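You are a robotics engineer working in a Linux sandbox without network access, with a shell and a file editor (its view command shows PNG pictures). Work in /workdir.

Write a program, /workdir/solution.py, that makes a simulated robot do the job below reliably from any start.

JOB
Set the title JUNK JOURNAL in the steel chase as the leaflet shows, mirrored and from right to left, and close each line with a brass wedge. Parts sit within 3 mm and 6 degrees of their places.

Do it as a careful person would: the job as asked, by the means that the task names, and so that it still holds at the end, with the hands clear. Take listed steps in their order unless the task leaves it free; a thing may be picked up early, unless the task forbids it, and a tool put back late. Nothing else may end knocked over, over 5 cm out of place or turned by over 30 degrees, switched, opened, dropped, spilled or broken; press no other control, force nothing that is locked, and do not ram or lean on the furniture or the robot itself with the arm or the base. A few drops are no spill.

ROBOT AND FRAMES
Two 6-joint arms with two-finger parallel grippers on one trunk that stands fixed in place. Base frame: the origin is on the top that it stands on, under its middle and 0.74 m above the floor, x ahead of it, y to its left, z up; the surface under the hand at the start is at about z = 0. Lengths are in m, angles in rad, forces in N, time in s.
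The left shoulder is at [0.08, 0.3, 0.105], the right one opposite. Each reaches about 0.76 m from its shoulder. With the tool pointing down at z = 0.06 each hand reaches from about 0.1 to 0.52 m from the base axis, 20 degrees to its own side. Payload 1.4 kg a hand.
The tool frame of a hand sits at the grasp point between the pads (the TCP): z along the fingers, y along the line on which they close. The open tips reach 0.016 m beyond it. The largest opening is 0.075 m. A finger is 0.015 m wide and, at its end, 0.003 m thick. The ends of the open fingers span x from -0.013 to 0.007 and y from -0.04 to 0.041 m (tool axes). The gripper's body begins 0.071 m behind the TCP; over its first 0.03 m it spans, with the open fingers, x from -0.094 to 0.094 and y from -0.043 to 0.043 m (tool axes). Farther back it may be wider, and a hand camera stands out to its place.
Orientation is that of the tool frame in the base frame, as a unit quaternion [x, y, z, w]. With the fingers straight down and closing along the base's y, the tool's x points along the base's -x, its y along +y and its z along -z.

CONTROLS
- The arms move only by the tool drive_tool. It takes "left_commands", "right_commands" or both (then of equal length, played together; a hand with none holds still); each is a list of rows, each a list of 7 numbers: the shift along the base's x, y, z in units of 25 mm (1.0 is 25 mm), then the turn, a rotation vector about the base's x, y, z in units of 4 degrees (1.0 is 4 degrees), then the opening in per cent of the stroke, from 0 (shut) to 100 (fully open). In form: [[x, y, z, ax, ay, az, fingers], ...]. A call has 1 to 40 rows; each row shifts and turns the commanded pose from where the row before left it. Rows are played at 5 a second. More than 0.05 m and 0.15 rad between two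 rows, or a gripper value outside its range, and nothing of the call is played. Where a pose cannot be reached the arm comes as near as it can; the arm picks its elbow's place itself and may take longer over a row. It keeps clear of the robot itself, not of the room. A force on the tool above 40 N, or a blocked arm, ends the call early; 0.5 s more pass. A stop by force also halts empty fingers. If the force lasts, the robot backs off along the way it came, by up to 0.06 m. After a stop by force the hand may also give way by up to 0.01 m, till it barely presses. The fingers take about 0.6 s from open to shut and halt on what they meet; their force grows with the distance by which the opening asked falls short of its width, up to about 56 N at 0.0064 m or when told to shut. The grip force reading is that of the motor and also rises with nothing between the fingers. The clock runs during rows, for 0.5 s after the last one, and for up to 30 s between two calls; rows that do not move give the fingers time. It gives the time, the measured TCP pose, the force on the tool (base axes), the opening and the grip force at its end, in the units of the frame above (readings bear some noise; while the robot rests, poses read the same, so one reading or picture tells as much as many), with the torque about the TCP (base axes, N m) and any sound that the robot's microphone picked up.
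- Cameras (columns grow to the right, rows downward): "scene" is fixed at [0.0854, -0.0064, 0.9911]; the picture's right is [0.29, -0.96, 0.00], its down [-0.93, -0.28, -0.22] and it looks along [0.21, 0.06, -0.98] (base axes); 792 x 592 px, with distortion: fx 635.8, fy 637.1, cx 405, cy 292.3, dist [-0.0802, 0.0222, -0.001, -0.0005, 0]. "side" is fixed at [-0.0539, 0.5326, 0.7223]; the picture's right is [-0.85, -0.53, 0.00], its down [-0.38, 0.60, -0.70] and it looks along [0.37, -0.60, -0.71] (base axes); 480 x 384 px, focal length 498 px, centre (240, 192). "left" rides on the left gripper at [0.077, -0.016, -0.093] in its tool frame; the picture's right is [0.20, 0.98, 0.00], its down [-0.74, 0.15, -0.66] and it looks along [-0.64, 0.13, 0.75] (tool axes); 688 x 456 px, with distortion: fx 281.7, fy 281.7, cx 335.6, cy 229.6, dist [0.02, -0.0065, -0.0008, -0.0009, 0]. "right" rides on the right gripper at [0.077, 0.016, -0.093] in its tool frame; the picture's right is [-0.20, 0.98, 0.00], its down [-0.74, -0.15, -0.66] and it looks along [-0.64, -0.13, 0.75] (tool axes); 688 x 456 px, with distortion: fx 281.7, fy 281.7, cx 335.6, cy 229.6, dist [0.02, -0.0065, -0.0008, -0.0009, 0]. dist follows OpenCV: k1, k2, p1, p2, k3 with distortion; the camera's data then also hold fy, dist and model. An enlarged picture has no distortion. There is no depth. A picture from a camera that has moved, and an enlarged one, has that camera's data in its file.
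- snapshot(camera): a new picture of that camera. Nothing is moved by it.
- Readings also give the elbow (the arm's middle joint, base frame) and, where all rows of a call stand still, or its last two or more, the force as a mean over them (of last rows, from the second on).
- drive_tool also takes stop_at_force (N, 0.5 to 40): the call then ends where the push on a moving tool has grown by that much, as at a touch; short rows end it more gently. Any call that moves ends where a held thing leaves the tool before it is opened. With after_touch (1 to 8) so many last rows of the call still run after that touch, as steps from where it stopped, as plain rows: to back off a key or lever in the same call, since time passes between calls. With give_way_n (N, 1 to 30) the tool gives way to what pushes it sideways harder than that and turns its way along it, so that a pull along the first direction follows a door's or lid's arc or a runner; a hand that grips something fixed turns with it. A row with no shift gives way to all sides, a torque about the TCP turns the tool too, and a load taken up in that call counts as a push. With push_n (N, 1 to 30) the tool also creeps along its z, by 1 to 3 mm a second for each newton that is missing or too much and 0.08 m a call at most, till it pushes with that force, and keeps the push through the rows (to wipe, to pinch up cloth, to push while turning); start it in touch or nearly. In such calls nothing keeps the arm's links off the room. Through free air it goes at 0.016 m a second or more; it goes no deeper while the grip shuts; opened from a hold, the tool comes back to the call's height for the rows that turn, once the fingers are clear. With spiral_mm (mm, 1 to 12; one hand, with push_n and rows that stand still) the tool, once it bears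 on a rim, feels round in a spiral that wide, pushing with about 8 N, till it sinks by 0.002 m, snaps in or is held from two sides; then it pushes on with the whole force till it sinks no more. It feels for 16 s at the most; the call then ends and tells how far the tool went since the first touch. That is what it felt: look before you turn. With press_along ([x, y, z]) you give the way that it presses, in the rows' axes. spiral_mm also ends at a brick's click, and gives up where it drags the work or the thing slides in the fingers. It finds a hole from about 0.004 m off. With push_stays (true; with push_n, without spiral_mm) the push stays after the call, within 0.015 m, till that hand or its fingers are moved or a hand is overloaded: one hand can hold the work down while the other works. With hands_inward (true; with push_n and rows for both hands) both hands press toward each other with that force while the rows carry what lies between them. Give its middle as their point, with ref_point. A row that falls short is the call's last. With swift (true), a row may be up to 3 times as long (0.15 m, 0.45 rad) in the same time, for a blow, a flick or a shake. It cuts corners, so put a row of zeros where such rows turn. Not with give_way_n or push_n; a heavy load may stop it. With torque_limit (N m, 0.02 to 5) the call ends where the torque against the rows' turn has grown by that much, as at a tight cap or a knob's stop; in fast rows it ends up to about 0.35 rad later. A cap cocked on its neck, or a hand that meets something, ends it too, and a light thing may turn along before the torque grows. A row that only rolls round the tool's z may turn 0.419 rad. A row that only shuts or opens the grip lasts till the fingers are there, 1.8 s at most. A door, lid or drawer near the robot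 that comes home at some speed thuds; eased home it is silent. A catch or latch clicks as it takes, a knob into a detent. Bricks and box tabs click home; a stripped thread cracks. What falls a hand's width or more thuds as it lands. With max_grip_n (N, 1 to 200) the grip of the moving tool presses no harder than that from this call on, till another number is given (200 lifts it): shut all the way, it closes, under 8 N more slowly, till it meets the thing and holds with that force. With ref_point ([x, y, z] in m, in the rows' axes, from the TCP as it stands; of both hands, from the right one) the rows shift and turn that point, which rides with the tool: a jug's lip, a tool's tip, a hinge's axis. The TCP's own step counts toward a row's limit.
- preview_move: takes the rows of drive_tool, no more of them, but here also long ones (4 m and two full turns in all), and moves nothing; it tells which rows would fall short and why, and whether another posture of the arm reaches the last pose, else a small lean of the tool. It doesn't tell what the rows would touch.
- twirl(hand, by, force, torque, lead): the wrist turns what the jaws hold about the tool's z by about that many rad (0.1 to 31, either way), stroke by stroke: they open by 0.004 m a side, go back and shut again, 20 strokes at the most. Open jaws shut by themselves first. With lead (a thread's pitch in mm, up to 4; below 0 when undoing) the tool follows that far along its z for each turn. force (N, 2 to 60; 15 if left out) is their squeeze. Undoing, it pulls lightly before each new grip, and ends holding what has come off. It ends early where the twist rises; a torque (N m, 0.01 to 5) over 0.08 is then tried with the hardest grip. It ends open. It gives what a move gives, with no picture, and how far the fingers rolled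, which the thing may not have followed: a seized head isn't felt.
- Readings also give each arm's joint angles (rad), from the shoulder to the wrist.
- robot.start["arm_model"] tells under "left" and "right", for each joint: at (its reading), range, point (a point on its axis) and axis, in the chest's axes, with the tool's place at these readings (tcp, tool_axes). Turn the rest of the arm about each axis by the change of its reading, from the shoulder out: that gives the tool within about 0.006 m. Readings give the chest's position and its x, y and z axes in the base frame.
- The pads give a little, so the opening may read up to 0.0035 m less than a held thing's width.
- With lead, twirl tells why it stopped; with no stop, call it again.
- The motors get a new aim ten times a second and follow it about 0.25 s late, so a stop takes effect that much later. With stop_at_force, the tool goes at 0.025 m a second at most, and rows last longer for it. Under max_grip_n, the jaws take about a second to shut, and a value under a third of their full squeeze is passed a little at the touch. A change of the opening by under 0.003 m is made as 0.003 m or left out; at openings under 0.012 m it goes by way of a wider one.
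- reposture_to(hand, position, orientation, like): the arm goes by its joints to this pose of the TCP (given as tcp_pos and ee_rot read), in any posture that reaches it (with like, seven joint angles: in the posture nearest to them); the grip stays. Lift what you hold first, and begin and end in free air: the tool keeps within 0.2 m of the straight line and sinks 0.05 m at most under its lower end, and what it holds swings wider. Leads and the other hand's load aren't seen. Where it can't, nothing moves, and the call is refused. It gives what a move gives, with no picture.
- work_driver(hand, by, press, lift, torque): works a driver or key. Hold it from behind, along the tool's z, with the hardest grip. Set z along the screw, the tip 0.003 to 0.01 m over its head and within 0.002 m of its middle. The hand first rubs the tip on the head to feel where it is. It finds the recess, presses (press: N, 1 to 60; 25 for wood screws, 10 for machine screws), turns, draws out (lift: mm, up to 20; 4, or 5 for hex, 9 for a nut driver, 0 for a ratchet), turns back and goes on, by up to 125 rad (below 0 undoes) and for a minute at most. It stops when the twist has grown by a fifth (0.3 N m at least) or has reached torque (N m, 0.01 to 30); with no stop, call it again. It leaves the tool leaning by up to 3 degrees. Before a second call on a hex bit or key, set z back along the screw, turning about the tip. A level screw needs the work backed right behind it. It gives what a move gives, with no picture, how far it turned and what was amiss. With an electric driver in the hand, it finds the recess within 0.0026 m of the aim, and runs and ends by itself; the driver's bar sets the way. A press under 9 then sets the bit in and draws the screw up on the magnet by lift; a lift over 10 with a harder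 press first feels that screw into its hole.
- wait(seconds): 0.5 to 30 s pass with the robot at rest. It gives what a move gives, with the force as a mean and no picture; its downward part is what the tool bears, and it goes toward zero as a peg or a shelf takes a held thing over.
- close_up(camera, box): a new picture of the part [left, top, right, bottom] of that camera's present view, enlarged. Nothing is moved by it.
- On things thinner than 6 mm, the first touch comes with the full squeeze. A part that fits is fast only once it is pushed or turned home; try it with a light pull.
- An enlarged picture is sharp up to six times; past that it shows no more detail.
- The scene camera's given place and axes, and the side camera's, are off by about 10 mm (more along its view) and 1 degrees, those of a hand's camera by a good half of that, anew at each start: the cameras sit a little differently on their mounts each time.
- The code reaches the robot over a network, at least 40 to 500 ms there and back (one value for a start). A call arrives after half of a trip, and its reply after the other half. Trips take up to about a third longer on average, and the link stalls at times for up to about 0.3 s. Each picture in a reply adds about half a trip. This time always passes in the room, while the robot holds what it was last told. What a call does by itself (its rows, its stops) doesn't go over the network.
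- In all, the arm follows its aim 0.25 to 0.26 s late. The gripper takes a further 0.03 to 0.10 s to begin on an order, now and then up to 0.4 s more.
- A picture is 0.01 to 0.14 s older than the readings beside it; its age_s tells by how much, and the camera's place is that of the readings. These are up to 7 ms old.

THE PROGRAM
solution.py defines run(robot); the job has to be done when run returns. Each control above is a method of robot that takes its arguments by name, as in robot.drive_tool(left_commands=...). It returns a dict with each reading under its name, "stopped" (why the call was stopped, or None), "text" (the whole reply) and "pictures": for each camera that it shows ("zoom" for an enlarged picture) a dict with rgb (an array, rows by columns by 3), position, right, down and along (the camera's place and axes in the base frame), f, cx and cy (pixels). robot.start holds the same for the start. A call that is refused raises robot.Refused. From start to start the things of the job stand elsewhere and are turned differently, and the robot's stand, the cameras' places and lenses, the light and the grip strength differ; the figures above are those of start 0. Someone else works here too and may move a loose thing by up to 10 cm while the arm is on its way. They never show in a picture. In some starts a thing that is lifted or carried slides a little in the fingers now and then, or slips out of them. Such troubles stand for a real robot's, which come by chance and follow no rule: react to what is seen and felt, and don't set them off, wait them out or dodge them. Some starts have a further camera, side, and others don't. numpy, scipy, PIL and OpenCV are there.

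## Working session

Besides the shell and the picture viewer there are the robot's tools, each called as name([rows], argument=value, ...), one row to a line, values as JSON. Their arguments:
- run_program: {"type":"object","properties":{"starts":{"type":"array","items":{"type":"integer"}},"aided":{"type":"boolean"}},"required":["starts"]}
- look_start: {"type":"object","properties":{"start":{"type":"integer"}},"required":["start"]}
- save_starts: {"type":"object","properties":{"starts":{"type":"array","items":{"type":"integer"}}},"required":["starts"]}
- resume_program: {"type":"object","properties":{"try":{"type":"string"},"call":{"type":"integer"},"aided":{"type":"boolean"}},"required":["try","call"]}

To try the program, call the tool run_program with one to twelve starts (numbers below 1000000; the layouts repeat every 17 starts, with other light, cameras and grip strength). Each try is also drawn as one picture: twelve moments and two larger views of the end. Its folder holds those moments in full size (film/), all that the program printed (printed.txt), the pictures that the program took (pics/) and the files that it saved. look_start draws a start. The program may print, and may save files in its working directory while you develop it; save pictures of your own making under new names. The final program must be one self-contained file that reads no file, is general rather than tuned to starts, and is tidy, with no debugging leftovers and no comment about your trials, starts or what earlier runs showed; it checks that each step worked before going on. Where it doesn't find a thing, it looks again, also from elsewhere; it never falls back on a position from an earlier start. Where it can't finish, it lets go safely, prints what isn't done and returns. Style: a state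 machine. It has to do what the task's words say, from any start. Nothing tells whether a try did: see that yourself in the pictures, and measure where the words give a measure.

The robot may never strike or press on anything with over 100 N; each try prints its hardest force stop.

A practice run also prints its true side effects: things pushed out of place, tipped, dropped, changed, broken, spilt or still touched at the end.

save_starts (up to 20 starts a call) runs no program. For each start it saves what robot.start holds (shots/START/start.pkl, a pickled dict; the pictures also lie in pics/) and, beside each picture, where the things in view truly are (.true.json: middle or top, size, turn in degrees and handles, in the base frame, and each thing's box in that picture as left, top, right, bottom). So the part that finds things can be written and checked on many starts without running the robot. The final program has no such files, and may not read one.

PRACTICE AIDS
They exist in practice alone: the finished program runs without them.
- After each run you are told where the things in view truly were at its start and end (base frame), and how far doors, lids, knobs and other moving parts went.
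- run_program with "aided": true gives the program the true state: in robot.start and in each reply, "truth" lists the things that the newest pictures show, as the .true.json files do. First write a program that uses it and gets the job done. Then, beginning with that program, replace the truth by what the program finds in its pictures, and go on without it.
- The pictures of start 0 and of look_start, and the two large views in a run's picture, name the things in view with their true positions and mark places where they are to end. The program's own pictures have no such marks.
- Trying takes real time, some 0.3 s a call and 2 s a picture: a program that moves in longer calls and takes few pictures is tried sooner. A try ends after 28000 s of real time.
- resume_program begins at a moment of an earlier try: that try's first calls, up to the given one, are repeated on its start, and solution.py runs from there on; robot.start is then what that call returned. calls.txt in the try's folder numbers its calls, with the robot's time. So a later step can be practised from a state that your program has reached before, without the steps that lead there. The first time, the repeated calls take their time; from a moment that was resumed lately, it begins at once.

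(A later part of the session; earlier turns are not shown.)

```bash
cd /workdir && awk '$1>100 && $1<252' runs/018_start0/log.txt | cut -c1-160 | grep -v "steer to\|chase True"
```

```text
 103.8    pic 40 approach J 0.90/1.00 call 57
 103.8 part [ 363.  -321.2    0.6   -0.7    0.3  -57.6] hold err [ -9.5  11.9 -43.3  -1.    0.8  -0.4]
 103.8 == grasp 0 right cpu 24 call 57
 105.6    move err [-1.3  0.4 -0.2  0.1  0.5 -0.1] F [0.9 0.3 1. ] lag [0. 0. 0. 0. 0. 0.]
 110.7    settle err [-0.6  0.3 -0.2  0.1  0.   0.1] F [-0.6  0.6  0.3] lag [-0.4  0.3 -0.6 -0.5 -0.1 -1.6]
 110.7    pic 41 grasp J 0.92/1.00 call 60
 110.7 part [ 363.2 -319.9   -0.3   -0.4    0.6  -57.1] hold err [-0.3 -1.  -0.5  0.4 -0.3  0.6]
 112.8    grip 24.3 force 55.7
 112.8 == carry 0 right cpu 24 call 61
 114.6    move err [-0.3  0.9 -1.   0.2  0.2 -0.2] F [-2.4 -0.3 -0.9] lag [-0.4  0.3 -0.6 -0.5 -0.1 -1.6]
 119.5    pic 42 carry C 0.97/0.59 call 64
 119.5 held [ 0.1 -0.   0.3  0.   0.2 -0. ] kept 0.36/0.62 free 0.80/0.61 [-0.2 -0.  -0.3  0.  -0.2 -0. ] SLIP open 24.3 TRUE  j  [0.396, 0.085, 0.062] yaw 1.0 
 119.5    pic 43 carry hJ 0.80/0.61 call 65
 119.5 == align_over_slot 0 right cpu 25 call 65
 127.1    settle err [-0.2 -0.1 -0.9  0.1  0.2 -0.3] F [-1.6 -2.2 -0.4] lag [-0.4 -2.1  2.3 -2.7  0.3  0.1]
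 127.1    pic 44 align_over_slot hJ 0.89/0.61 C 0.74/0.41 call 67
 127.1 seating [35.2 29.2 18.  -0.3  0.   0.3]
 130.9    settle err [ 0.5 -0.1  0.2  0.   0.1 -0.1] F [-0.2  0.  -0.5] lag [ 0.1 -3.9  6.  -5.2  0.8  1.1]
 130.9    pic 45 align_over_slot hJ 0.85/0.61 C 0.71/0.41 call 69
 130.9 seating [35.4 29.4 19.4 -0.1  0.1  0. ]
 130.9 == insert 0 right cpu 25 call 69
 136.3    settle err [ 0.4 -0.8  0.8  0.  -0.  -0.1] F [-1.6 -1.9 -1.4] lag [ 0.1 -3.9  6.  -5.2  0.8  1.1]
 136.3    pic 46 insert hJ 0.89/0.42 C 0.83/0.37 call 71
 136.3 seating [38.3 30.   8.  -0.  -0.   0.2]
 136.3 == check 0 right cpu 25 call 71
 138.3    grip 33.3 force 0.0
 140.4    move err [ 1.4  1.   0.8 -0.4 -0.4  0.1] F [-1.7 -2.4  0.3] lag [ 0.1 -3.9  6.  -5.2  0.8  1.1]
 140.4    pic 47 check J 0.81/0.84 call 74
 140.4 part [385.2  82.4   9.9  -1.7   2.8  -1.3] hold err [-11.5  -0.7 -23.2  -3.1  -3.2  -1.2]
 140.4 seating [34.  30.4  8.5 -2.   2.6 -2.1]
 140.4 PRINT check: J doesn't sit in its place
 140.4 == choose 0 right cpu 25 call 74
 142.1    move err [ 1.2  1.3  1.8 -0.5 -0.5  0.2] F [-1.8 -2.8 -1.2] lag [ 0.1 -3.9  6.  -5.2  0.8  1.1]
 152.9 plan J left cost 0.1 final from [385.2  82.4   9.9  -1.7   2.8  -1.3] hold [  5.1   0.  -27.1   0.  -10.    0. ] open 41
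 152.9 == approach 0 left cpu 25 call 77
 159.2    pic 48 approach J 0.80/0.83 call 79
 159.2 part [387.1  82.1   6.9  -0.2   1.7   1.1] hold err [ -2.9   3.7 -41.3   2.1   1.7   2.3]
 159.2 == grasp 0 left cpu 26 call 79
 161.0    move err [-0.5  0.1 -0.2  0.1  0.6  0.4] F [1.  0.6 0.5] lag [0. 0. 0. 0. 0. 0.]
 165.9    settle err [-0.1 -0.3  0.3 -0.1 -0.  -0.1] F [-1.4  0.1 -0.7] lag [-0.6 -0.3  0.9 -1.  -0.8 -1. ]
 165.9    pic 49 grasp J 0.94/0.81 call 82
 165.9 part [387.1  81.5   5.5  -0.3   1.8   1. ] hold err [-0.1  0.2  0.1 -0.3 -0.  -0.1]
 167.9    grip 24.3 force 55.9
 167.9 == carry 0 left cpu 26 call 83
 169.8    move err [-0.1 -0.2 -1.1 -0.2  0.2  0.1] F [ 0.8  0.5 -1.6] lag [-0.6 -0.3  0.9 -1.  -0.8 -1. ]
 170.7    pic 50 carry C 0.96/0.58 call 86
 170.7 held [-0.5  0.   0.8  0.  -1.  -0. ] kept 0.77/0.67 free 0.94/0.67 [-0.6  0.   0.9  0.  -1.  -0. ] SLIP open 24.3 TRUE  j  [0.395, 0.087, 0.057] yaw 2.0 
 170.7    pic 51 carry hJ 0.94/0.67 call 87
 170.7 == align_over_slot 0 left cpu 26 call 87
 177.5    settle err [-0.1 -0.3  0.3 -0.  -0.2 -0. ] F [-0.4  0.2 -0.5] lag [-1.4  0.9 -0.3  0.2 -1.9 -1.9]
 177.5    pic 52 align_over_slot hJ 0.95/0.67 C 0.82/0.35 call 89
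 177.5 seating [35.6 29.4 20.8 -0.   0.   0.1]
 177.5 == insert 0 left cpu 26 call 89
 182.7    settle err [-0.8  0.3  0.3  0.   0.4  0.3] F [ 0.2 -0.6  0.2] lag [-1.4  0.9 -0.3  0.2 -1.9 -1.9]
 182.7    pic 53 insert hJ 0.95/0.51 C 0.85/0.30 call 91
 182.7 seating [38.4 29.9  6.9  0.2  0.5 -0.4]
 182.7 == check 0 left cpu 26 call 91
 184.5    grip 33.3 force 0.1
 186.6    move err [ 1.  -0.5 -2.6 -0.1  0.2  0. ] F [-0.2 -1.1 -0.2] lag [-1.4  0.9 -0.3  0.2 -1.9 -1.9]
 186.6    pic 54 check J 0.83/0.83 call 94
 186.6 part [389.3  81.8   6.2  -0.6   1.5   0.4] hold err [ -3.8  -0.8 -21.9  -0.6  -0.1   0.6]
 186.6 seating [37.3 29.8  7.  -0.2  1.9  0.1]
 186.6 PRINT check: J doesn't sit in its place
 186.6 == choose 0 left cpu 26 call 94
 188.3    move err [ 1.1  0.2 -2.4 -0.   0.1 -0.1] F [ 0.8 -0.6 -2.3] lag [-1.4  0.9 -0.3  0.2 -1.9 -1.9]
 195.0 plan J right cost 0.4 final from [205.8 118.7   0.    0.    0.   79.5] hold [  5.2   0.  -27.4   0.  -20.    0. ] open 41
 195.0 == approach 0 right cpu 26 call 96
 205.9    pic 55 approach J 0.87/1.00 call 99
 205.9 part [203.  114.1   2.1   0.1   0.1  78.6] hold err [-16.7  -4.6 -43.7   0.2   0.5  -0.2]
 205.9 == grasp 0 right cpu 27 call 99
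 207.8    move err [-1.7 -3.  -2.7 -0.   0.6 -0.3] F [0.6 0.7 0.5] lag [ 0.1 -3.9  6.  -5.2  0.8  1.1]
 212.7    settle err [ 0.1 -0.1  1.5  0.2 -0.2  0. ] F [ 0.1 -0.1  0.1] lag [-0.4 -2.   5.4 -5.1 -0.8  0.6]
 212.7    pic 56 grasp J 0.93/1.00 call 102
 212.7 part [201.7 115.2   2.1  -0.    0.7  79.3] hold err [ 0.9 -1.3 -1.5  0.7 -0.7  0.5]
 214.7    grip 24.3 force 56.0
 214.7 == carry 0 right cpu 27 call 103
 216.6    move err [ 1.1 -0.2 -4.8  0.   0.3 -0. ] F [ 0.5 -0.8 -1.4] lag [-0.4 -2.   5.4 -5.1 -0.8  0.6]
 220.3    pic 57 carry C 0.97/0.57 call 106
 220.3 held [-1.2 -0.   1.3  0.   0.5 -0. ] kept 0.25/0.61 free 0.77/0.61 [-0.3 -0.  -0.2  0.  -0.1 -0. ] SLIP open 24.3 TRUE  j  [0.392, 0.09, 0.061] yaw 2.0 t
 220.3    pic 58 carry hJ 0.77/0.61 call 107
 220.3 == align_over_slot 0 right cpu 27 call 107
 227.9    settle err [ 0.9  0.3  9.8 -0.6 -0.5 -0.1] F [-2.3 -2.7 -0.2] lag [ -0.    2.3  12.7 -11.3  -0.6   2.9]
 227.9    pic 59 align_over_slot hJ 0.73/0.61 C 0.72/0.38 call 109
 227.9 seating [36.8 29.7 29.9  0.5 -0.5  0.2]
 232.5    settle err [ 2.3 -0.1 10.  -0.7 -1.1  0.3] F [-1.1 -0.9  4.5] lag [  0.7  10.9  12.2 -10.1  -2.7   4.1]
 232.5    pic 60 align_over_slot hJ 0.75/0.61 C 0.72/0.38 call 111
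 232.5 seating [37.9 30.  29.7  0.7 -1.   0. ]
 237.1    settle err [ 2.7  0.7  9.9 -0.7 -1.3  0.2] F [0.8 0.5 5.7] lag [ 0.8 18.6 12.8 -8.5 -6.3  5.3]
 237.1    pic 61 align_over_slot hJ 0.73/0.61 C 0.68/0.38 call 113
 237.1 seating [38.5 30.4 29.6  0.8 -1.3 -0.1]
 241.6    settle err [ 4.   0.3  9.6 -0.5 -1.3  0.4] F [1.2 0.5 8.4] lag [  1.8  20.   16.2  -8.3 -10.4   6. ]
 241.6    pic 62 align_over_slot C 0.78/0.38 hJ 0.78/0.61 call 115
 241.6 seating [39.3 30.9 29.   0.5 -1.6 -0.2]
 246.2    settle err [ 2.9  1.5  9.  -0.5 -1.3  0.4] F [-1.7 -3.   3.7] lag [  1.3  20.   20.   -9.  -15.    5.3]
 246.2    pic 63 align_over_slot hJ 0.80/0.61 C 0.74/0.37 call 117
 246.2 seating [38.8 31.3 29.   0.6 -1.6 -0.3]
 250.8    settle err [ 2.9  1.7  9.3 -0.8 -1.4  0.4] F [ 0.  -2.5  5.3] lag [  1.1  20.   20.   -5.5 -18.4   5.2]
 250.8    pic 64 align_over_slot hJ 0.84/0.61 C 0.74/0.37 call 119
 250.8 seating [38.7 31.5 29.   0.9 -1.5 -0.1]
 250.8 PRINT align_over_slot: the part doesn't come in line with the slot
 250.8 == recover 0 right cpu 28 call 119
 250.8 == carry 0 right cpu 28 call 119
```

```bash
cd /workdir && awk '$1>153 && $1<236' runs/018_start6/log.txt | cut -c1-160 | grep -v "steer to\|chase True"; awk '$1>490 && $1<515' runs/018_start5/log.txt | cut -c1-160 | head -16
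```

```text
 153.2    move err [ 0.3 -0.5 -1.4 -0.1  0.1  0.2] F [-1.9  1.9 -0.8] lag [-0.7 -2.4 -4.5  1.9 -1.4 -1.2]
 153.2    pic 40 check J 0.81/0.84 call 72
 153.2 part [421.9  10.2   8.8  -1.5   0.1  88.7] hold err [ -5.5   1.9 -22.2   1.    1.    0.7]
 153.2 seating [39.5 29.7  8.6 -0.8  1.1  1.1]
 153.2 SEATED [('J', array([ 0.5, -0.4,  0. , -0.8,  1.1,  1.1]))]
 153.2 == choose 1 left cpu 22 call 72
 153.2 plan U left cost 0.4 final from [258.1 263.1   0.    0.    0.  122.3] hold [  -5.1    0.   -27.4  -31.3   -0.  -177.3] open 41
 153.2 == approach 1 left cpu 22 call 72
 155.1    move err [ 0.4 -0.8  0.5 -0.2 -0.4  0.1] F [-3.4  3.2 -1.5] lag [-0.7 -2.4 -4.5  1.9 -1.4 -1.2]
 159.6    pic 41 approach U 0.89/1.00 call 75
 159.6 part [274.6 252.6  -2.1   1.2  -0.3 120.6] hold err [ -2.7  -6.  -54.6  -0.8  -0.5  -1.2]
 159.6 == grasp 1 left cpu 22 call 75
 161.6    move err [ 0.7  1.3 -0.1 -0.   0.1 -0.3] F [0.5 0.  0.8] lag [-0.7 -2.4 -4.5  1.9 -1.4 -1.2]
 166.8    settle err [ 0.3 -0.1  0.1 -0.2 -0.  -0.1] F [-0.4  0.4 -0.3] lag [-1.3 -1.8 -4.8  2.8 -2.3 -2.6]
 166.8    pic 42 grasp U 0.92/1.00 call 78
 166.8 part [275.4 251.5  -1.    1.3  -0.4 120.7] hold err [ 0.7  0.6  0.  -0.2 -0.2 -0. ]
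 168.8    grip 24.3 force 56.7
 168.8 == carry 1 left cpu 22 call 79
 170.9    move err [ 0.7  0.   0.2 -0.2 -0.3  0.2] F [-1.1 -0.4 -1. ] lag [-1.3 -1.8 -4.8  2.8 -2.3 -2.6]
 174.8    pic 43 carry C 0.96/0.67 call 82
 174.8 held [-0.7 -0.1 -0.   0.   0.2 -0. ] kept 0.71/0.66 free 0.72/0.67 [-0.1 -0.1  0.2  0.   0.1 -0. ]  open 24.3 TRUE  u  [0.423, 0.003, 0.062] yaw 90.0 til
 174.8    pic 44 carry hU 0.72/0.67 call 83
 174.8 == align_over_slot 1 left cpu 23 call 83
 181.9    settle err [ 0.6 -0.6  0.9 -0.1 -0.2  0.2] F [-0.7  0.8  0.2] lag [-1.3 -1.2 -4.6  3.7 -1.9 -1.4]
 181.9    pic 45 align_over_slot C 0.70/0.45 hU 0.70/0.53 call 85
 181.9 seating [15.5 29.9 19.  -0.5  0.1 -0.2]
 185.8    settle err [-1.1  0.   0.1  0.2  0.1 -0. ] F [-1.7 -0.2  0.2] lag [-1.7 -0.9 -4.9  2.5 -1.7 -1.6]
 185.8    pic 46 align_over_slot C 0.73/0.42 hU 0.67/0.55 call 87
 185.8 seating [16.4 31.4 19.5  0.   0.   0. ]
 189.6    settle err [ 0.1 -0.1  1.  -0.   0.   0.1] F [-1.  -0.4 -0.6] lag [-1.9 -0.9 -3.4  1.  -2.1 -0.8]
 189.6    pic 47 align_over_slot C 0.83/0.43 hU 0.65/0.55 call 89
 189.6 seating [16.1 30.4 20.3 -0.7 -0.1 -0.1]
 189.6 == insert 1 left cpu 23 call 89
 194.9    settle err [ 0.  -1.2  1.3 -0.2 -0.2  0.1] F [-1.1 -0.6 -0.4] lag [-1.9 -0.9 -3.4  1.  -2.1 -0.8]
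 194.9    pic 48 insert C 0.76/0.41 hU 0.66/0.44 call 91
 194.9 seating [19.1 30.   8.  -0.4  0.3 -0.1]
 199.1    settle err [-0.5 -0.9  0.8  0.2 -0.3  0. ] F [-0.9 -0.6 -0.7] lag [-1.9 -0.9 -3.4  1.  -2.1 -0.8]
 199.1    pic 49 insert C 0.75/0.40 hU 0.59/0.38 call 93
 199.1 seating [19.5 30.6  7.9  0.2  0.4  0. ]
 203.0    settle err [-0.1 -0.9  1.   0.  -0.5  0.1] F [-1.1 -0.1 -1.1] lag [-1.9 -0.9 -3.4  1.  -2.1 -0.8]
 203.0    pic 50 insert C 0.76/0.41 hU 0.65/0.44 call 95
 203.0 seating [19.7 30.1  8.2 -0.   0.4 -0.1]
 207.2    settle err [-0.4 -0.7  2.1  0.  -0.4  0.1] F [-2.2  1.3  0.2] lag [-1.9 -0.9 -3.4  1.  -2.1 -0.8]
 207.2    pic 51 insert C 0.77/0.42 hU 0.65/0.51 call 97
 207.2 seating [19.8 30.4  9.3 -0.   0.4 -0. ]
 207.2 PRINT insert: the part doesn't go home
 207.2 == recover 1 left cpu 23 call 97
 207.2 == carry 1 left cpu 23 call 97
 209.1    move err [ 1.   0.6 -2.6  0.1  0.1 -0.1] F [-0.4  0.5 -1.1] lag [-1.9 -0.9 -3.4  1.  -2.1 -0.8]
 210.0    pic 52 carry C 0.96/0.67 call 100
 210.0 held [-0.7 -0.1 -0.   0.   0.2 -0. ] kept 0.74/0.66 free 0.74/0.66 [-0.  0.  0.  0.  0. -0.]  open 24.3 TRUE  u  [0.422, 0.003, 0.056] yaw 90.0 tilt 1
 210.0    pic 53 carry hU 0.74/0.66 call 101
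 210.0 == align_over_slot 1 left cpu 24 call 101
 217.1    settle err [ 0.5  0.5  2.4 -0.2 -0.1 -0.3] F [-1.7  0.9 -0.4] lag [-1.4  0.6 -2.2 -0.3 -2.6 -2.7]
 217.1    pic 54 align_over_slot hU 0.70/0.54 C 0.69/0.44 call 103
 217.1 seating [16.8 29.9 21.4 -0.5  0.1  0.4]
 217.1 == insert 1 left cpu 24 call 103
 222.5    settle err [ 0.7 -0.4  1.3  0.  -0.2 -0. ] F [-0.9 -0.1 -0.3] lag [-1.4  0.6 -2.2 -0.3 -2.6 -2.7]
 222.5    pic 55 insert C 0.66/0.41 hU 0.64/0.43 call 105
 222.5 seating [19.7 29.8  8.5  0.1  0.3 -0.1]
 226.4    settle err [ 0.  -1.1  0.8  0.1 -0.4  0.2] F [-1.5  0.5 -0.4] lag [-1.4  0.6 -2.2 -0.3 -2.6 -2.7]
 226.4    pic 56 insert hU 0.65/0.44 C 0.64/0.41 call 107
 226.4 seating [19.5 29.8  8.   0.1  0.4 -0.1]
 230.4    settle err [ 0.2 -1.2  1.   0.1 -0.4  0.1] F [ 0.2 -0.1 -0.5] lag [-1.4  0.6 -2.2 -0.3 -2.6 -2.7]
 230.4    pic 57 insert C 0.68/0.41 hU 0.63/0.44 call 109
 230.4 seating [19.5 29.8  7.8  0.   0.3 -0.1]
 234.3    settle err [-0.4 -1.9  0.8  0.  -0.2  0.2] F [0.4 0.2 0. ] lag [-1.4  0.6 -2.2 -0.3 -2.6 -2.7]
 234.3    pic 58 insert C 0.67/0.41 hU 0.63/0.44 call 111
 234.3 seating [19.4 29.8  7.8 -0.   0.4 -0. ]
 234.3 PRINT insert: the part doesn't go home
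 234.3 == recover 1 left cpu 24 call 111
 234.3 == carry 1 left cpu 24 call 111
 497.1 plan O left cost 0.9 final from [ 491.6   89.2    0.    -0.    -0.  -102.3] hold [  5.2   0.  -27.4   0.  -20.    0. ] open 41
 497.1 == approach 6 left cpu 26 call 207
 504.8    pic 92 approach O 0.95/1.00 call 209
 504.8 part [ 501.8   79.2   -1.7   -0.9   -0.3 -103.6] hold err [ -9.1 -13.2 -54.5  -1.6   1.   -2. ]
 504.8 == grasp 6 left cpu 27 call 209
 506.9    move err [-0.3  0.2  4.2 -0.2  0.3 -0.3] F [-2.4  1.5 -0.4] lag [ 1.6 -0.2  1.8 -4.4  0.3  5.6]
 512.6    settle err [ 0.3 -0.7  1.3 -0.   0.1  0. ] F [-1.2  0.8 -1. ] lag [ 1.  -1.6  6.6 -7.5 -0.2  4.9]
 512.6    pic 93 grasp O 0.90/1.00 call 212
 512.6 part [ 502.3   79.3   -0.3   -1.    -0.4 -103.5] hold err [-1.   0.1 -0.1 -0.   0.3  0.1]
 514.6    grip 24.4 force 59.1
 514.6 == carry 6 left cpu 27 call 213
 514.6 PRINT carry: out of reach
 514.6 == recover 6 left cpu 27 call 213
 514.6 == carry 6 left cpu 27 call 213
 514.6 PRINT carry: out of reach
 514.6 == recover 6 left cpu 27 call 213
```

```bash
cd /workdir && ls && cat build.sh && wc -l src/*.py && cat src/10_head.py src/20_shapes.py
```

```text
__pycache__
b1.py
build.sh
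cal.pkl
dbg.py
dev.py
e1.py
e2.py
f1.py
f2.py
f3.py
glyph_imgs.pkl
glyphs.pkl
k1.py
kin.py
l1.py
layout.py
meas.py
meas2.py
ov.py
p1.py
pics
runs
shots
solution.py
src
start0
survey.py
survey2.py
t1.py
t2.py
t3.py
t4.py
t5.py
t6.py
t7.py
typeset.py
v1.py
v2.py
v3.py
v4.py
vis0.py
wrap.py
zooms.pkl
#!/bin/bash
cd /workdir; cat src/*.py > typeset.py
   71 src/10_head.py
  130 src/20_shapes.py
  251 src/30_view.py
   93 src/40_chain.py
  180 src/50_arm.py
  217 src/60_plan.py
  392 src/70_job.py
 1334 total
"""Sets JUNK JOURNAL in the chase, mirrored and from right to left, and wedges both lines."""
from collections import Counter, namedtuple
from dataclasses import dataclass
from itertools import product

import cv2
import numpy as np
from numpy.linalg import inv, norm
from scipy.spatial.transform import Rotation

MM = 1e-3
DEG = np.pi / 180
X, Y, Z = np.eye(3)

# The job, in the chase's frame: x runs against the lines, y is the letters' "up", z = 0 is the table.
WEDGE = "W"
CHASE_SIZE = np.array([209.2, 124.2, 16]) * MM
RIM = CHASE_SIZE[2]
FLOOR = 8 * MM
SLOT_WIDTH = 27.4 * MM
Line = namedtuple("Line", "text y half_length")
LINES = (Line("JUNK", 30 * MM, 47.75 * MM), Line("JOURNAL", -30 * MM, 79.5 * MM))
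WIDTH = dict(J=15.95 * MM, U=19.55 * MM, N=21.9 * MM, K=20.75 * MM, O=23.05 * MM,
             R=18.35 * MM, A=24.35 * MM, L=17.1 * MM, W=14 * MM)
DEPTH = 25.35 * MM
BODY = 21.7 * MM
RELIEF = 1.55 * MM
SYMMETRIC = "NOW"


# ---------------------------------------------------------------- poses

def pose(shift=(0, 0, 0), turn=(0, 0, 0)):
    """The 4x4 pose with this position and rotation vector."""
    T = np.eye(4)
    T[:3, :3] = cv2.Rodrigues(np.array(turn, float))[0]
    T[:3, 3] = shift
    return T


def nudge(six):
    return pose(six[:3], six[3:])


def six_of(T):
    return np.r_[T[:3, 3], Rotation.from_matrix(T[:3, :3]).as_rotvec()]


def carry(T, points):
    return np.asarray(points) @ T[:3, :3].T + T[:3, 3]


def yaw_of(T):
    return np.arctan2(T[1, 0] - T[0, 1], T[0, 0] + T[1, 1])


def tilt_of(T):
    return np.arccos(np.clip(T[2, 2], -1, 1))


def upright(T, z=0.0):
    return pose([T[0, 3], T[1, 3], z], Z * yaw_of(T))


def wrap(angle):
    return (angle + np.pi) % (2 * np.pi) - np.pi


def unit(v):
    return v / np.maximum(norm(v, axis=-1, keepdims=True), 1e-12)


# ---------------------------------------------------------------- shapes

def arc(x, y, rx, ry, first, last):
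    angles = np.linspace(first, last, 2 + abs(last - first) // 12) * DEG
    return list(zip(x + rx * np.cos(angles), y + ry * np.sin(angles)))


# Outlines of the mirrored letters, 23 units high: the outer ring first, then the hole.
GLYPH_UNIT = 0.993 * MM
GLYPHS = dict(
    J=[[(-6.8, 11.5), *arc(0, -4.7, 6.8, 6.8, 180, 360), (6.8, -2.8), (2.6, -2.8),
        *arc(0, -4.7, 2.6, 2.6, 360, 180), (-2.6, 11.5)]],
    U=[[(-8.6, 11.5), *arc(0, -2.9, 8.6, 8.6, 180, 360), (8.6, 11.5), (4.4, 11.5),
        *arc(0, -2.9, 4.4, 4.4, 360, 180), (-4.4, 11.5)]],
    N=[[(-9.75, 11.5), (-9.75, -11.5), (-5, -11.5), (5.55, 4.4), (5.55, -11.5), (9.75, -11.5),
        (9.75, 11.5), (5, 11.5), (-5.55, -4.4), (-5.55, 11.5)]],
    K=[[(9.2, 11.5), (5, 11.5), (5, 1.6), (-3.6, 11.5), (-9.2, 11.5), (-1.2, 2.2), (-9.2, -11.5),
        (-4.3, -11.5), (1.7, -1.2), (5, -5), (5, -11.5), (9.2, -11.5)]],
    O=[arc(0, 0, 10.35, 11.5, 0, 348), arc(0, 0, 6.15, 7.3, 348, 0)],
    R=[[(8.05, 11.5), *arc(-0.8, 4.25, 7.25, 7.25, 90, 248), (-8.05, -11.5), (-3.3, -11.5), (1.2, -3),
        (3.85, -3), (3.85, -11.5), (8.05, -11.5)],
       [(3.85, 1.2), *arc(-0.8, 4.25, 3.05, 3.05, 270, 90), (3.85, 7.3)]],
    A=[[(-2.6, 11.5), (-11.05, -11.5), (-6.65, -11.5), (-5, -7), (5, -7), (6.65, -11.5), (11.05, -11.5),
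        (2.6, 11.5)],
       [(0, 6.6), (3.45, -2.8), (-3.45, -2.8)]],
    L=[[(7.35, 11.5), (3.15, 11.5), (3.15, -7.3), (-7.35, -7.3), (-7.35, -11.5), (7.35, -11.5)]])

# Points on edges, the edges' directions, and the way to their warm or bright side (zero: either).
Outline = namedtuple("Outline", "points along side")


def trace(corners, spacing, closed=True):
    """Evenly spaced points on a polyline and its direction at each."""
    corners = np.array([*corners, corners[0]] if closed else corners, float)
    legs = np.diff(corners, axis=0)
    ends = np.r_[0, np.cumsum(norm(legs, axis=1))]
    count = max(1, round(ends[-1] / spacing))
    way = (np.arange(count) + 0.5) / count * ends[-1]
    leg = np.searchsorted(ends, way) - 1
    along = unit(legs)[leg]
    return corners[leg] + along * (way - ends[leg])[:, None], along


def stack(pieces):
    return [np.concatenate(column) for column in zip(*pieces)]


def rectangle(x, y, half_x, half_y, z):
    return [(x + i * half_x, y + j * half_y, z) for i, j in ((-1, -1), (1, -1), (1, 1), (-1, 1))]


class PartShape:
    """A letter block or a wedge; its frame is in the middle of its foot."""
    cue = "warmth"
    grain = 0.9 * MM
    level = BODY

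    def __init__(self, kind):
        self.kind = kind
        half = WIDTH[kind] / 2
        self.size = np.array([2 * half, DEPTH, BODY + (kind != WEDGE) * RELIEF])
        flank = [(half, 0), (half, BODY)]
        if kind == WEDGE:
            flank = [(half - 2 * MM, 0), (half, 5 * MM), (half, BODY)]
        profile = np.array([(x, 0, z) for x, z in flank] + [(-x, 0, z) for x, z in flank[::-1]])
        following = np.roll(profile, -1, axis=0)
        normals = unit(np.cross(following - profile, Y)) * -1
        edges = []
        for k, (a, b) in enumerate(zip(profile, following)):
            out = Y * DEPTH / 2
            edges += [(a + out, b + out, normals[k], Y), (a - out, b - out, normals[k], -Y),
                      (a - out, a + out, normals[k], normals[k - 1])]
        pieces = []
        for a, b, first, second in edges:
            points, along = trace([a, b], 1.2 * MM, closed=False)
            pieces.append((points, along, np.tile([first, second], (len(points), 1, 1))))
        self.points, self.along, self.faces = stack(pieces)
        self.glyph = stack([trace([(x * GLYPH_UNIT, y * GLYPH_UNIT, BODY) for x, y in ring], MM)
                            for ring in GLYPHS[kind]]) if kind != WEDGE else None

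    def outline(self, eye):
        facing = np.einsum("nfk,nk->nf", self.faces, unit(eye - self.points)) > 0.03
        shown = facing.any(axis=1)
        is_border = ~facing.all(axis=1) & (self.kind != WEDGE)
        side = (Z * BODY / 2 - self.points) * is_border[:, None]
        pieces = [(self.points[shown], self.along[shown], side[shown])]
        if self.glyph and unit(eye - Z * BODY)[2] > 0.2:
            points, along = self.glyph
            outward = np.cross(along, Z)
            is_far = np.sum(outward * (eye - points), axis=1) < 0
            pieces.append((points + np.outer(is_far, Z * RELIEF), along, outward))
        return Outline(*stack(pieces))


class HeldShape:
    """A part with the pose `held` in another frame, such as the hand's."""
    cue, grain, level = PartShape.cue, PartShape.grain, 0

    def __init__(self, shape, held):
        self.shape, self.held = shape, held

    def outline(self, eye):
        points, along, side = self.shape.outline(carry(inv(self.held), eye))
        return Outline(carry(self.held, points), along @ self.held[:3, :3].T, side @ self.held[:3, :3].T)


class FixedShape:
    """A thing whose edges look the same from wherever it is seen."""
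    cue = "brightness"

    def __init__(self, edges, grain, level):
        self.edges, self.grain, self.level = edges, grain, level

    def outline(self, eye):
        return self.edges


def chase_shape():
    points, along = trace(rectangle(0, 0, *CHASE_SIZE[:2] / 2, RIM), 4 * MM)
    pieces = [(points, along, 0 * along)]
    for line in LINES:
        points, along = trace(rectangle(0, line.y, line.half_length, SLOT_WIDTH / 2, RIM), 2.5 * MM)
        pieces.append((points, along, np.cross(along, Z)))
    return FixedShape(Outline(*stack(pieces)), 2 * MM, RIM)


SHAPES = {kind: PartShape(kind) for kind in WIDTH}
CHASE = chase_shape()
```

```bash
cd /workdir && cat src/30_view.py
```

```text
# ---------------------------------------------------------------- finding shapes in pictures

# A shape, its pose, the share of its visible edges that the picture confirms, and the share visible.
Match = namedtuple("Match", "shape T support seen")


def cue_of(rgb, cue):
    if cue == "warmth":
        return 6 * (rgb[..., 0] - rgb[..., 2]) / (rgb.sum(axis=-1) + 300)
    return np.log(rgb.mean(axis=-1) + 20)


def reported_pose(picture):
    T = pose(picture["position"])
    axes = np.array([picture["right"], picture["down"], picture["along"]]).T
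    T[:3, :3] = Rotation.from_matrix(axes).as_matrix()
    return T


class View:
    """A picture taken from the pose T. Things in `blockers` (pose, size) and `masks` hide edges."""

    def __init__(self, picture, T, blockers=()):
        self.rgb = cv2.GaussianBlur(picture["rgb"].astype(np.float32), (0, 0), 0.7)
        self.size = np.array(self.rgb.shape[1::-1])
        self.focal = np.array([picture["f"], picture.get("fy", picture["f"])])
        self.centre = np.array([picture["cx"], picture["cy"]]) - 0.5
        self.distortion = picture.get("dist")
        self.T = T
        self.masked = np.zeros(self.rgb.shape[:2], np.uint8)
        self.blockers = blockers

    @property
    def eye(self):
        return self.T[:3, 3]

    def project(self, points):
        local = (np.asarray(points) - self.eye) @ self.T[:3, :3]
        x, y = np.moveaxis(local[..., :2] / np.maximum(local[..., 2:], 5 * MM), -1, 0)
        if self.distortion is not None:
            k1, k2, p1, p2, k3 = self.distortion
            r = np.minimum(x * x + y * y, 3)
            gain = 1 + r * (k1 + r * (k2 + r * k3))
            x, y = (x * gain + 2 * p1 * x * y + p2 * (r + 2 * x * x),
                    y * gain + 2 * p2 * x * y + p1 * (r + 2 * y * y))
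        return np.stack([x, y], axis=-1) * self.focal + self.centre

    def pixels_per_metre(self, point):
        return self.focal[0] / max((point - self.eye) @ self.T[:3, 2], 0.02)

    @staticmethod
    def sample(image, pixels):
        return cv2.remap(image, np.clip(pixels, -9, 9999).astype(np.float32), None, cv2.INTER_LINEAR,
                         borderMode=cv2.BORDER_REPLICATE)

    def shows(self, points, margin=3):
        pixels = self.project(points)
        inside = np.all((pixels > margin) & (pixels < self.size - 1 - margin), axis=-1)
        column, row = np.moveaxis(np.clip(pixels, 0, self.size - 1).astype(int), -1, 0)
        return inside & (self.masked[row, column] == 0)

    def mask(self, corners):
        """Hides what lies behind a convex body."""
        hull = cv2.convexHull(np.clip(self.project(corners), -9999, 9999).astype(np.int32))
        cv2.fillConvexPoly(self.masked, hull, 1)
        cv2.polylines(self.masked, [hull], True, 1, int(3 + 1.2 * MM * self.focal[0] / 0.13))

    def unblocked(self, points):
        clear = np.ones(len(points), bool)
        for T, size in self.blockers:
            start = carry(inv(T), points) - Z * size[2] / 2
            ray = carry(inv(T), self.eye) - Z * size[2] / 2 - start + 1e-9
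            ends = np.array([(-size / 2 - start) / ray, (size / 2 - start) / ray])
            clear &= ends.max(axis=0).min(axis=1) < np.maximum(ends.min(axis=0).max(axis=1), 0.01)
        return clear

    def edges_of(self, shape, T):
        """The visible edges of a shape at the pose T, in the base frame."""
        points, along, side = shape.outline(carry(inv(T), self.eye))
        points = carry(T, points)
        keep = self.shows(points) & self.unblocked(points)
        return Outline(points[keep], along[keep] @ T[:3, :3].T, side[keep] @ T[:3, :3].T)

    def flatten(self, plane, half, grain):
        """The picture laid on a plane: a square of 2 * half + 1 cells about its origin."""
        steps = np.arange(-half, half + 1) * grain
        grid = carry(plane, np.stack([*np.meshgrid(steps, steps), np.zeros((len(steps),) * 2)], axis=-1))
        blur = 0.4 * grain * self.pixels_per_metre(plane[:3, 3])
        rgb = cv2.GaussianBlur(self.rgb, (0, 0), blur) if blur > 0.6 else self.rgb
        return self.sample(rgb, self.project(grid)), self.shows(grid, 1)


def edge_fields(rgb, valid, cue):
    """Per cell the slope of the cue and the doubled direction of any colour edge, both saturating."""
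    def slopes(image):
        image = cv2.GaussianBlur(image, (0, 0), 0.8)
        return [cv2.Sobel(image, cv2.CV_32F, *order) / 8 for order in ((1, 0), (0, 1))]

    signed = np.dstack(slopes(cue_of(rgb, cue)))
    signed /= np.sqrt(np.sum(signed ** 2, axis=2, keepdims=True) + 0.08 ** 2)
    gx, gy = slopes(colour_contrast(np.log(rgb + 20)))
    doubled = np.dstack([np.sum(gx * gx - gy * gy, axis=2), np.sum(2 * gx * gy, axis=2)])
    doubled /= np.sum(gx * gx + gy * gy, axis=2, keepdims=True) + 3 * 0.035 ** 2
    return (np.dstack([signed, doubled]) * valid[..., None]).astype(np.float32)


def colour_contrast(rgb):
    """Stresses differences of hue over those of brightness."""
    mean = rgb.mean(axis=-1, keepdims=True)
    return mean + 2.5 * (rgb - mean)


def search(view, guesses, radius, plane=None, grain=None):
    """Slides each guess (shape, pose) along a plane. Returns (score, shape, pose), the best first."""
    shape, T = guesses[0]
    grain = grain or shape.grain
    if plane is None:
        plane = pose(carry(T, Z * shape.level))
    to_plane = inv(plane)
    eye = carry(to_plane, view.eye)

    def cells(points):
        local = carry(to_plane, points)
        return (eye + (local - eye) * eye[2] / (eye[2] - local[:, 2:]))[:, :2] / grain

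    drawings = []
    for shape, T in guesses:
        points, along, side = shape.outline(carry(inv(T), view.eye))
        keep = view.unblocked(carry(T, points)) | (radius > 20 * MM)
        points, along, side = points[keep], along[keep], side[keep]
        at = cells(carry(T, points))
        normal = unit(cells(carry(T, points + 1e-4 * along)) - at)[:, ::-1] * [1, -1]
        sign = np.sign(np.sum(normal * (cells(carry(T, points + 1e-3 * side)) - at), axis=1))[:, None]
        doubled = np.c_[normal[:, 0] ** 2 - normal[:, 1] ** 2, 2 * normal[:, 0] * normal[:, 1]]
        weights = np.c_[0.75 * sign * normal, (1 - 0.75 * abs(sign)) * doubled] / (len(at) + 10)
        drawings.append((np.round(at).astype(int), weights))
    reach = int(radius / grain)
    half = min(max(np.abs(at).max(initial=1) for at, _ in drawings), 200)
    fields = edge_fields(*view.flatten(plane, half + reach, grain), shape.cue)
    results = []
    for (shape, T), (at, weights) in zip(guesses, drawings):
        kernel = np.zeros((2 * half + 1, 2 * half + 1, 4), np.float32)
        np.add.at(kernel, tuple(np.clip(at + half, 0, 2 * half).T[::-1]), weights)
        _, score, _, cell = cv2.minMaxLoc(cv2.matchTemplate(fields, kernel, cv2.TM_CCORR))
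        shift = plane[:3, :2] @ (np.array(cell) - reach) * grain
        results.append((score, shape, pose(shift) @ T))
    return sorted(results, key=lambda result: -result[0])


def nearest_edges(view, edges, cue, reach):
    """For each model point the pixel of the likeliest edge across it, the normal, and if there is one."""
    pixels = view.project(edges.points)
    tangent = unit(view.project(edges.points + 1e-4 * edges.along) - pixels)
    normal = tangent[:, ::-1] * [1, -1]
    sign = np.sign(np.sum(normal * (view.project(edges.points + 1e-3 * edges.side) - pixels), axis=1))
    steps = np.arange(-reach - 3, reach + 3.01, 0.5)
    across = pixels[:, None] + steps[:, None] * normal[:, None]
    profile = sum(view.sample(view.rgb, across + k * tangent[:, None]) for k in (-1.5, 0, 1.5)) / 3
    change = (profile[:, 6:-2] - profile[:, 2:-6]) / (profile.mean(axis=1, keepdims=True) + 20)
    strength = norm(colour_contrast(change), axis=2) / 3 ** 0.5
    level = cue_of(profile, cue)
    agreement = np.clip(sign[:, None] * (level[:, 8:] - level[:, :-8]) / 0.12, 0, 1)
    agreement[sign == 0] = 1
    steps = steps[4:-4]
    is_peak = (strength[:, 1:-1] >= strength[:, :-2]) & (strength[:, 1:-1] > strength[:, 2:])
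    merit = (np.sqrt(strength) * agreement * np.exp(-0.7 * (steps / reach) ** 2))[:, 1:-1] * is_peak
    rows, best = np.arange(len(pixels)), merit.argmax(axis=1) + 1
    before, peak, after = (strength[rows, best + k] for k in (-1, 0, 1))
    offset = steps[best] + 0.25 * (before - after) / np.minimum(before - 2 * peak + after, -1e-6)
    found = (merit.max(axis=1) > 0) & (peak * agreement[rows, best] > 0.05)
    return pixels + np.clip(offset, -99, 99)[:, None] * normal, normal, found


def refine(view, shape, T, spread, prior=None):
    """Fits a shape's edges to the picture's, held to the prior pose with these standard deviations."""
    prior = T if prior is None else prior
    stiffness = np.diag(np.asarray(spread, float) ** -2)
    scale = view.pixels_per_metre(carry(T, Z * shape.level))
    finest = max(2.0, 0.4 * MM * scale)
    for reach in np.geomspace(max(2.5 * shape.grain * scale, 4), finest, 5).tolist() + [finest]:
        edges = view.edges_of(shape, T)
        if len(edges.points) < 12:
            return Match(shape, T, 0.0, 0.0)
        targets, normal, found = nearest_edges(view, edges, shape.cue, reach)
        points = carry(inv(T), edges.points)
        for _ in range(4):
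            error = np.sum((view.project(carry(T, points)) - targets) * normal, axis=1)
            to_camera = inv(view.T) @ T
            local = carry(to_camera, points)
            slope = np.c_[normal, -np.sum(normal * local[:, :2], axis=1) / local[:, 2]]
            slope = slope * view.focal[0] / local[:, 2:] @ to_camera[:3, :3]
            jacobian = np.c_[slope, np.cross(points, slope)]
            weight = found / (1 + (error / (0.4 * reach)) ** 2) ** 2 / (0.5 * reach) ** 2
            information = jacobian.T @ (jacobian * weight[:, None])
            pull = jacobian.T @ (weight * error) + stiffness @ six_of(inv(prior) @ T)
            T = T @ nudge(-np.linalg.solve(information + stiffness, pull))
    seen = len(points) / len(shape.outline(carry(inv(T), view.eye)).points)
    return Match(shape, T, np.mean(found & (np.abs(error) < 0.6 * finest)), seen)


def locate(view, guesses, radius, spread, tries=3, **options):
    """The best refined match among the guesses."""
    best = search(view, guesses, radius, **options)[:tries]
    return max((refine(view, shape, T, spread) for _, shape, T in best), key=merit_of)


def merit_of(match):
    return match.support * min(1, match.seen / 0.25)


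def turns_of(shape, T, degrees):
    return [(shape, pose(T[:3, 3], Z * angle * DEG) @ pose(-T[:3, 3]) @ T) for angle in degrees]


def blobs_in(view, middle, radius):
    """Points on the table where something of a part's size and colour lies, the likeliest first."""
    grain = 2.5 * MM
    half = int(radius / grain)
    plane = pose([middle[0], middle[1], 0.7 * BODY])
    rgb, valid = view.flatten(plane, half, grain)
    ground = cv2.medianBlur(rgb.clip(0, 255).astype(np.uint8), 35).astype(np.float32)
    warmer = cue_of(rgb, "warmth") - cue_of(ground, "warmth")
    unlike = norm(colour_contrast(np.log((rgb + 20) / (ground + 20))), axis=2) / 3 ** 0.5
    distance = np.hypot(*np.mgrid[-14:15, -14:15]) * grain
    core, ring = distance < 11 * MM, np.abs(distance - 28 * MM) < 4 * MM
    score = cv2.filter2D((warmer.clip(0, 0.5) + 0.4 * unlike.clip(0, 0.5)) * valid, -1,
                         core / core.sum() - ring / ring.sum())
    rows, columns = np.nonzero((score == cv2.dilate(score, np.ones((15, 15)))) & (score > 0.15))
    points = carry(plane, np.c_[columns - half, rows - half, 0 * rows] * grain)
    return points[np.argsort(-score[rows, columns])]


class Camera:
    """A camera and the pose T that it is believed to have."""

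    def __init__(self, robot, name):
        self.robot, self.name = robot, name
        picture = robot.start["pictures"][name]
        self.T = self.reported = reported_pose(picture)
        self.lens = View(picture, np.eye(4))

    def look(self, point=None, half=32 * MM, blockers=()):
        """The whole picture, or a close-up that shows `half` metres above and below a point."""
        if point is None:
            return View(self.robot.snapshot(camera=self.name)["pictures"][self.name], self.T, blockers)
        point, size = carry(inv(self.T), point), self.lens.size
        reach = np.clip(size / size[1] * half * self.lens.pixels_per_metre(point), size / 12, size / 2)
        middle = np.clip(self.lens.project(point), reach, size - reach)
        box = [int(v) for v in (*(middle - reach), *(middle + reach))]
        return View(self.robot.close_up(camera=self.name, box=box)["pictures"]["zoom"], self.T, blockers)
```

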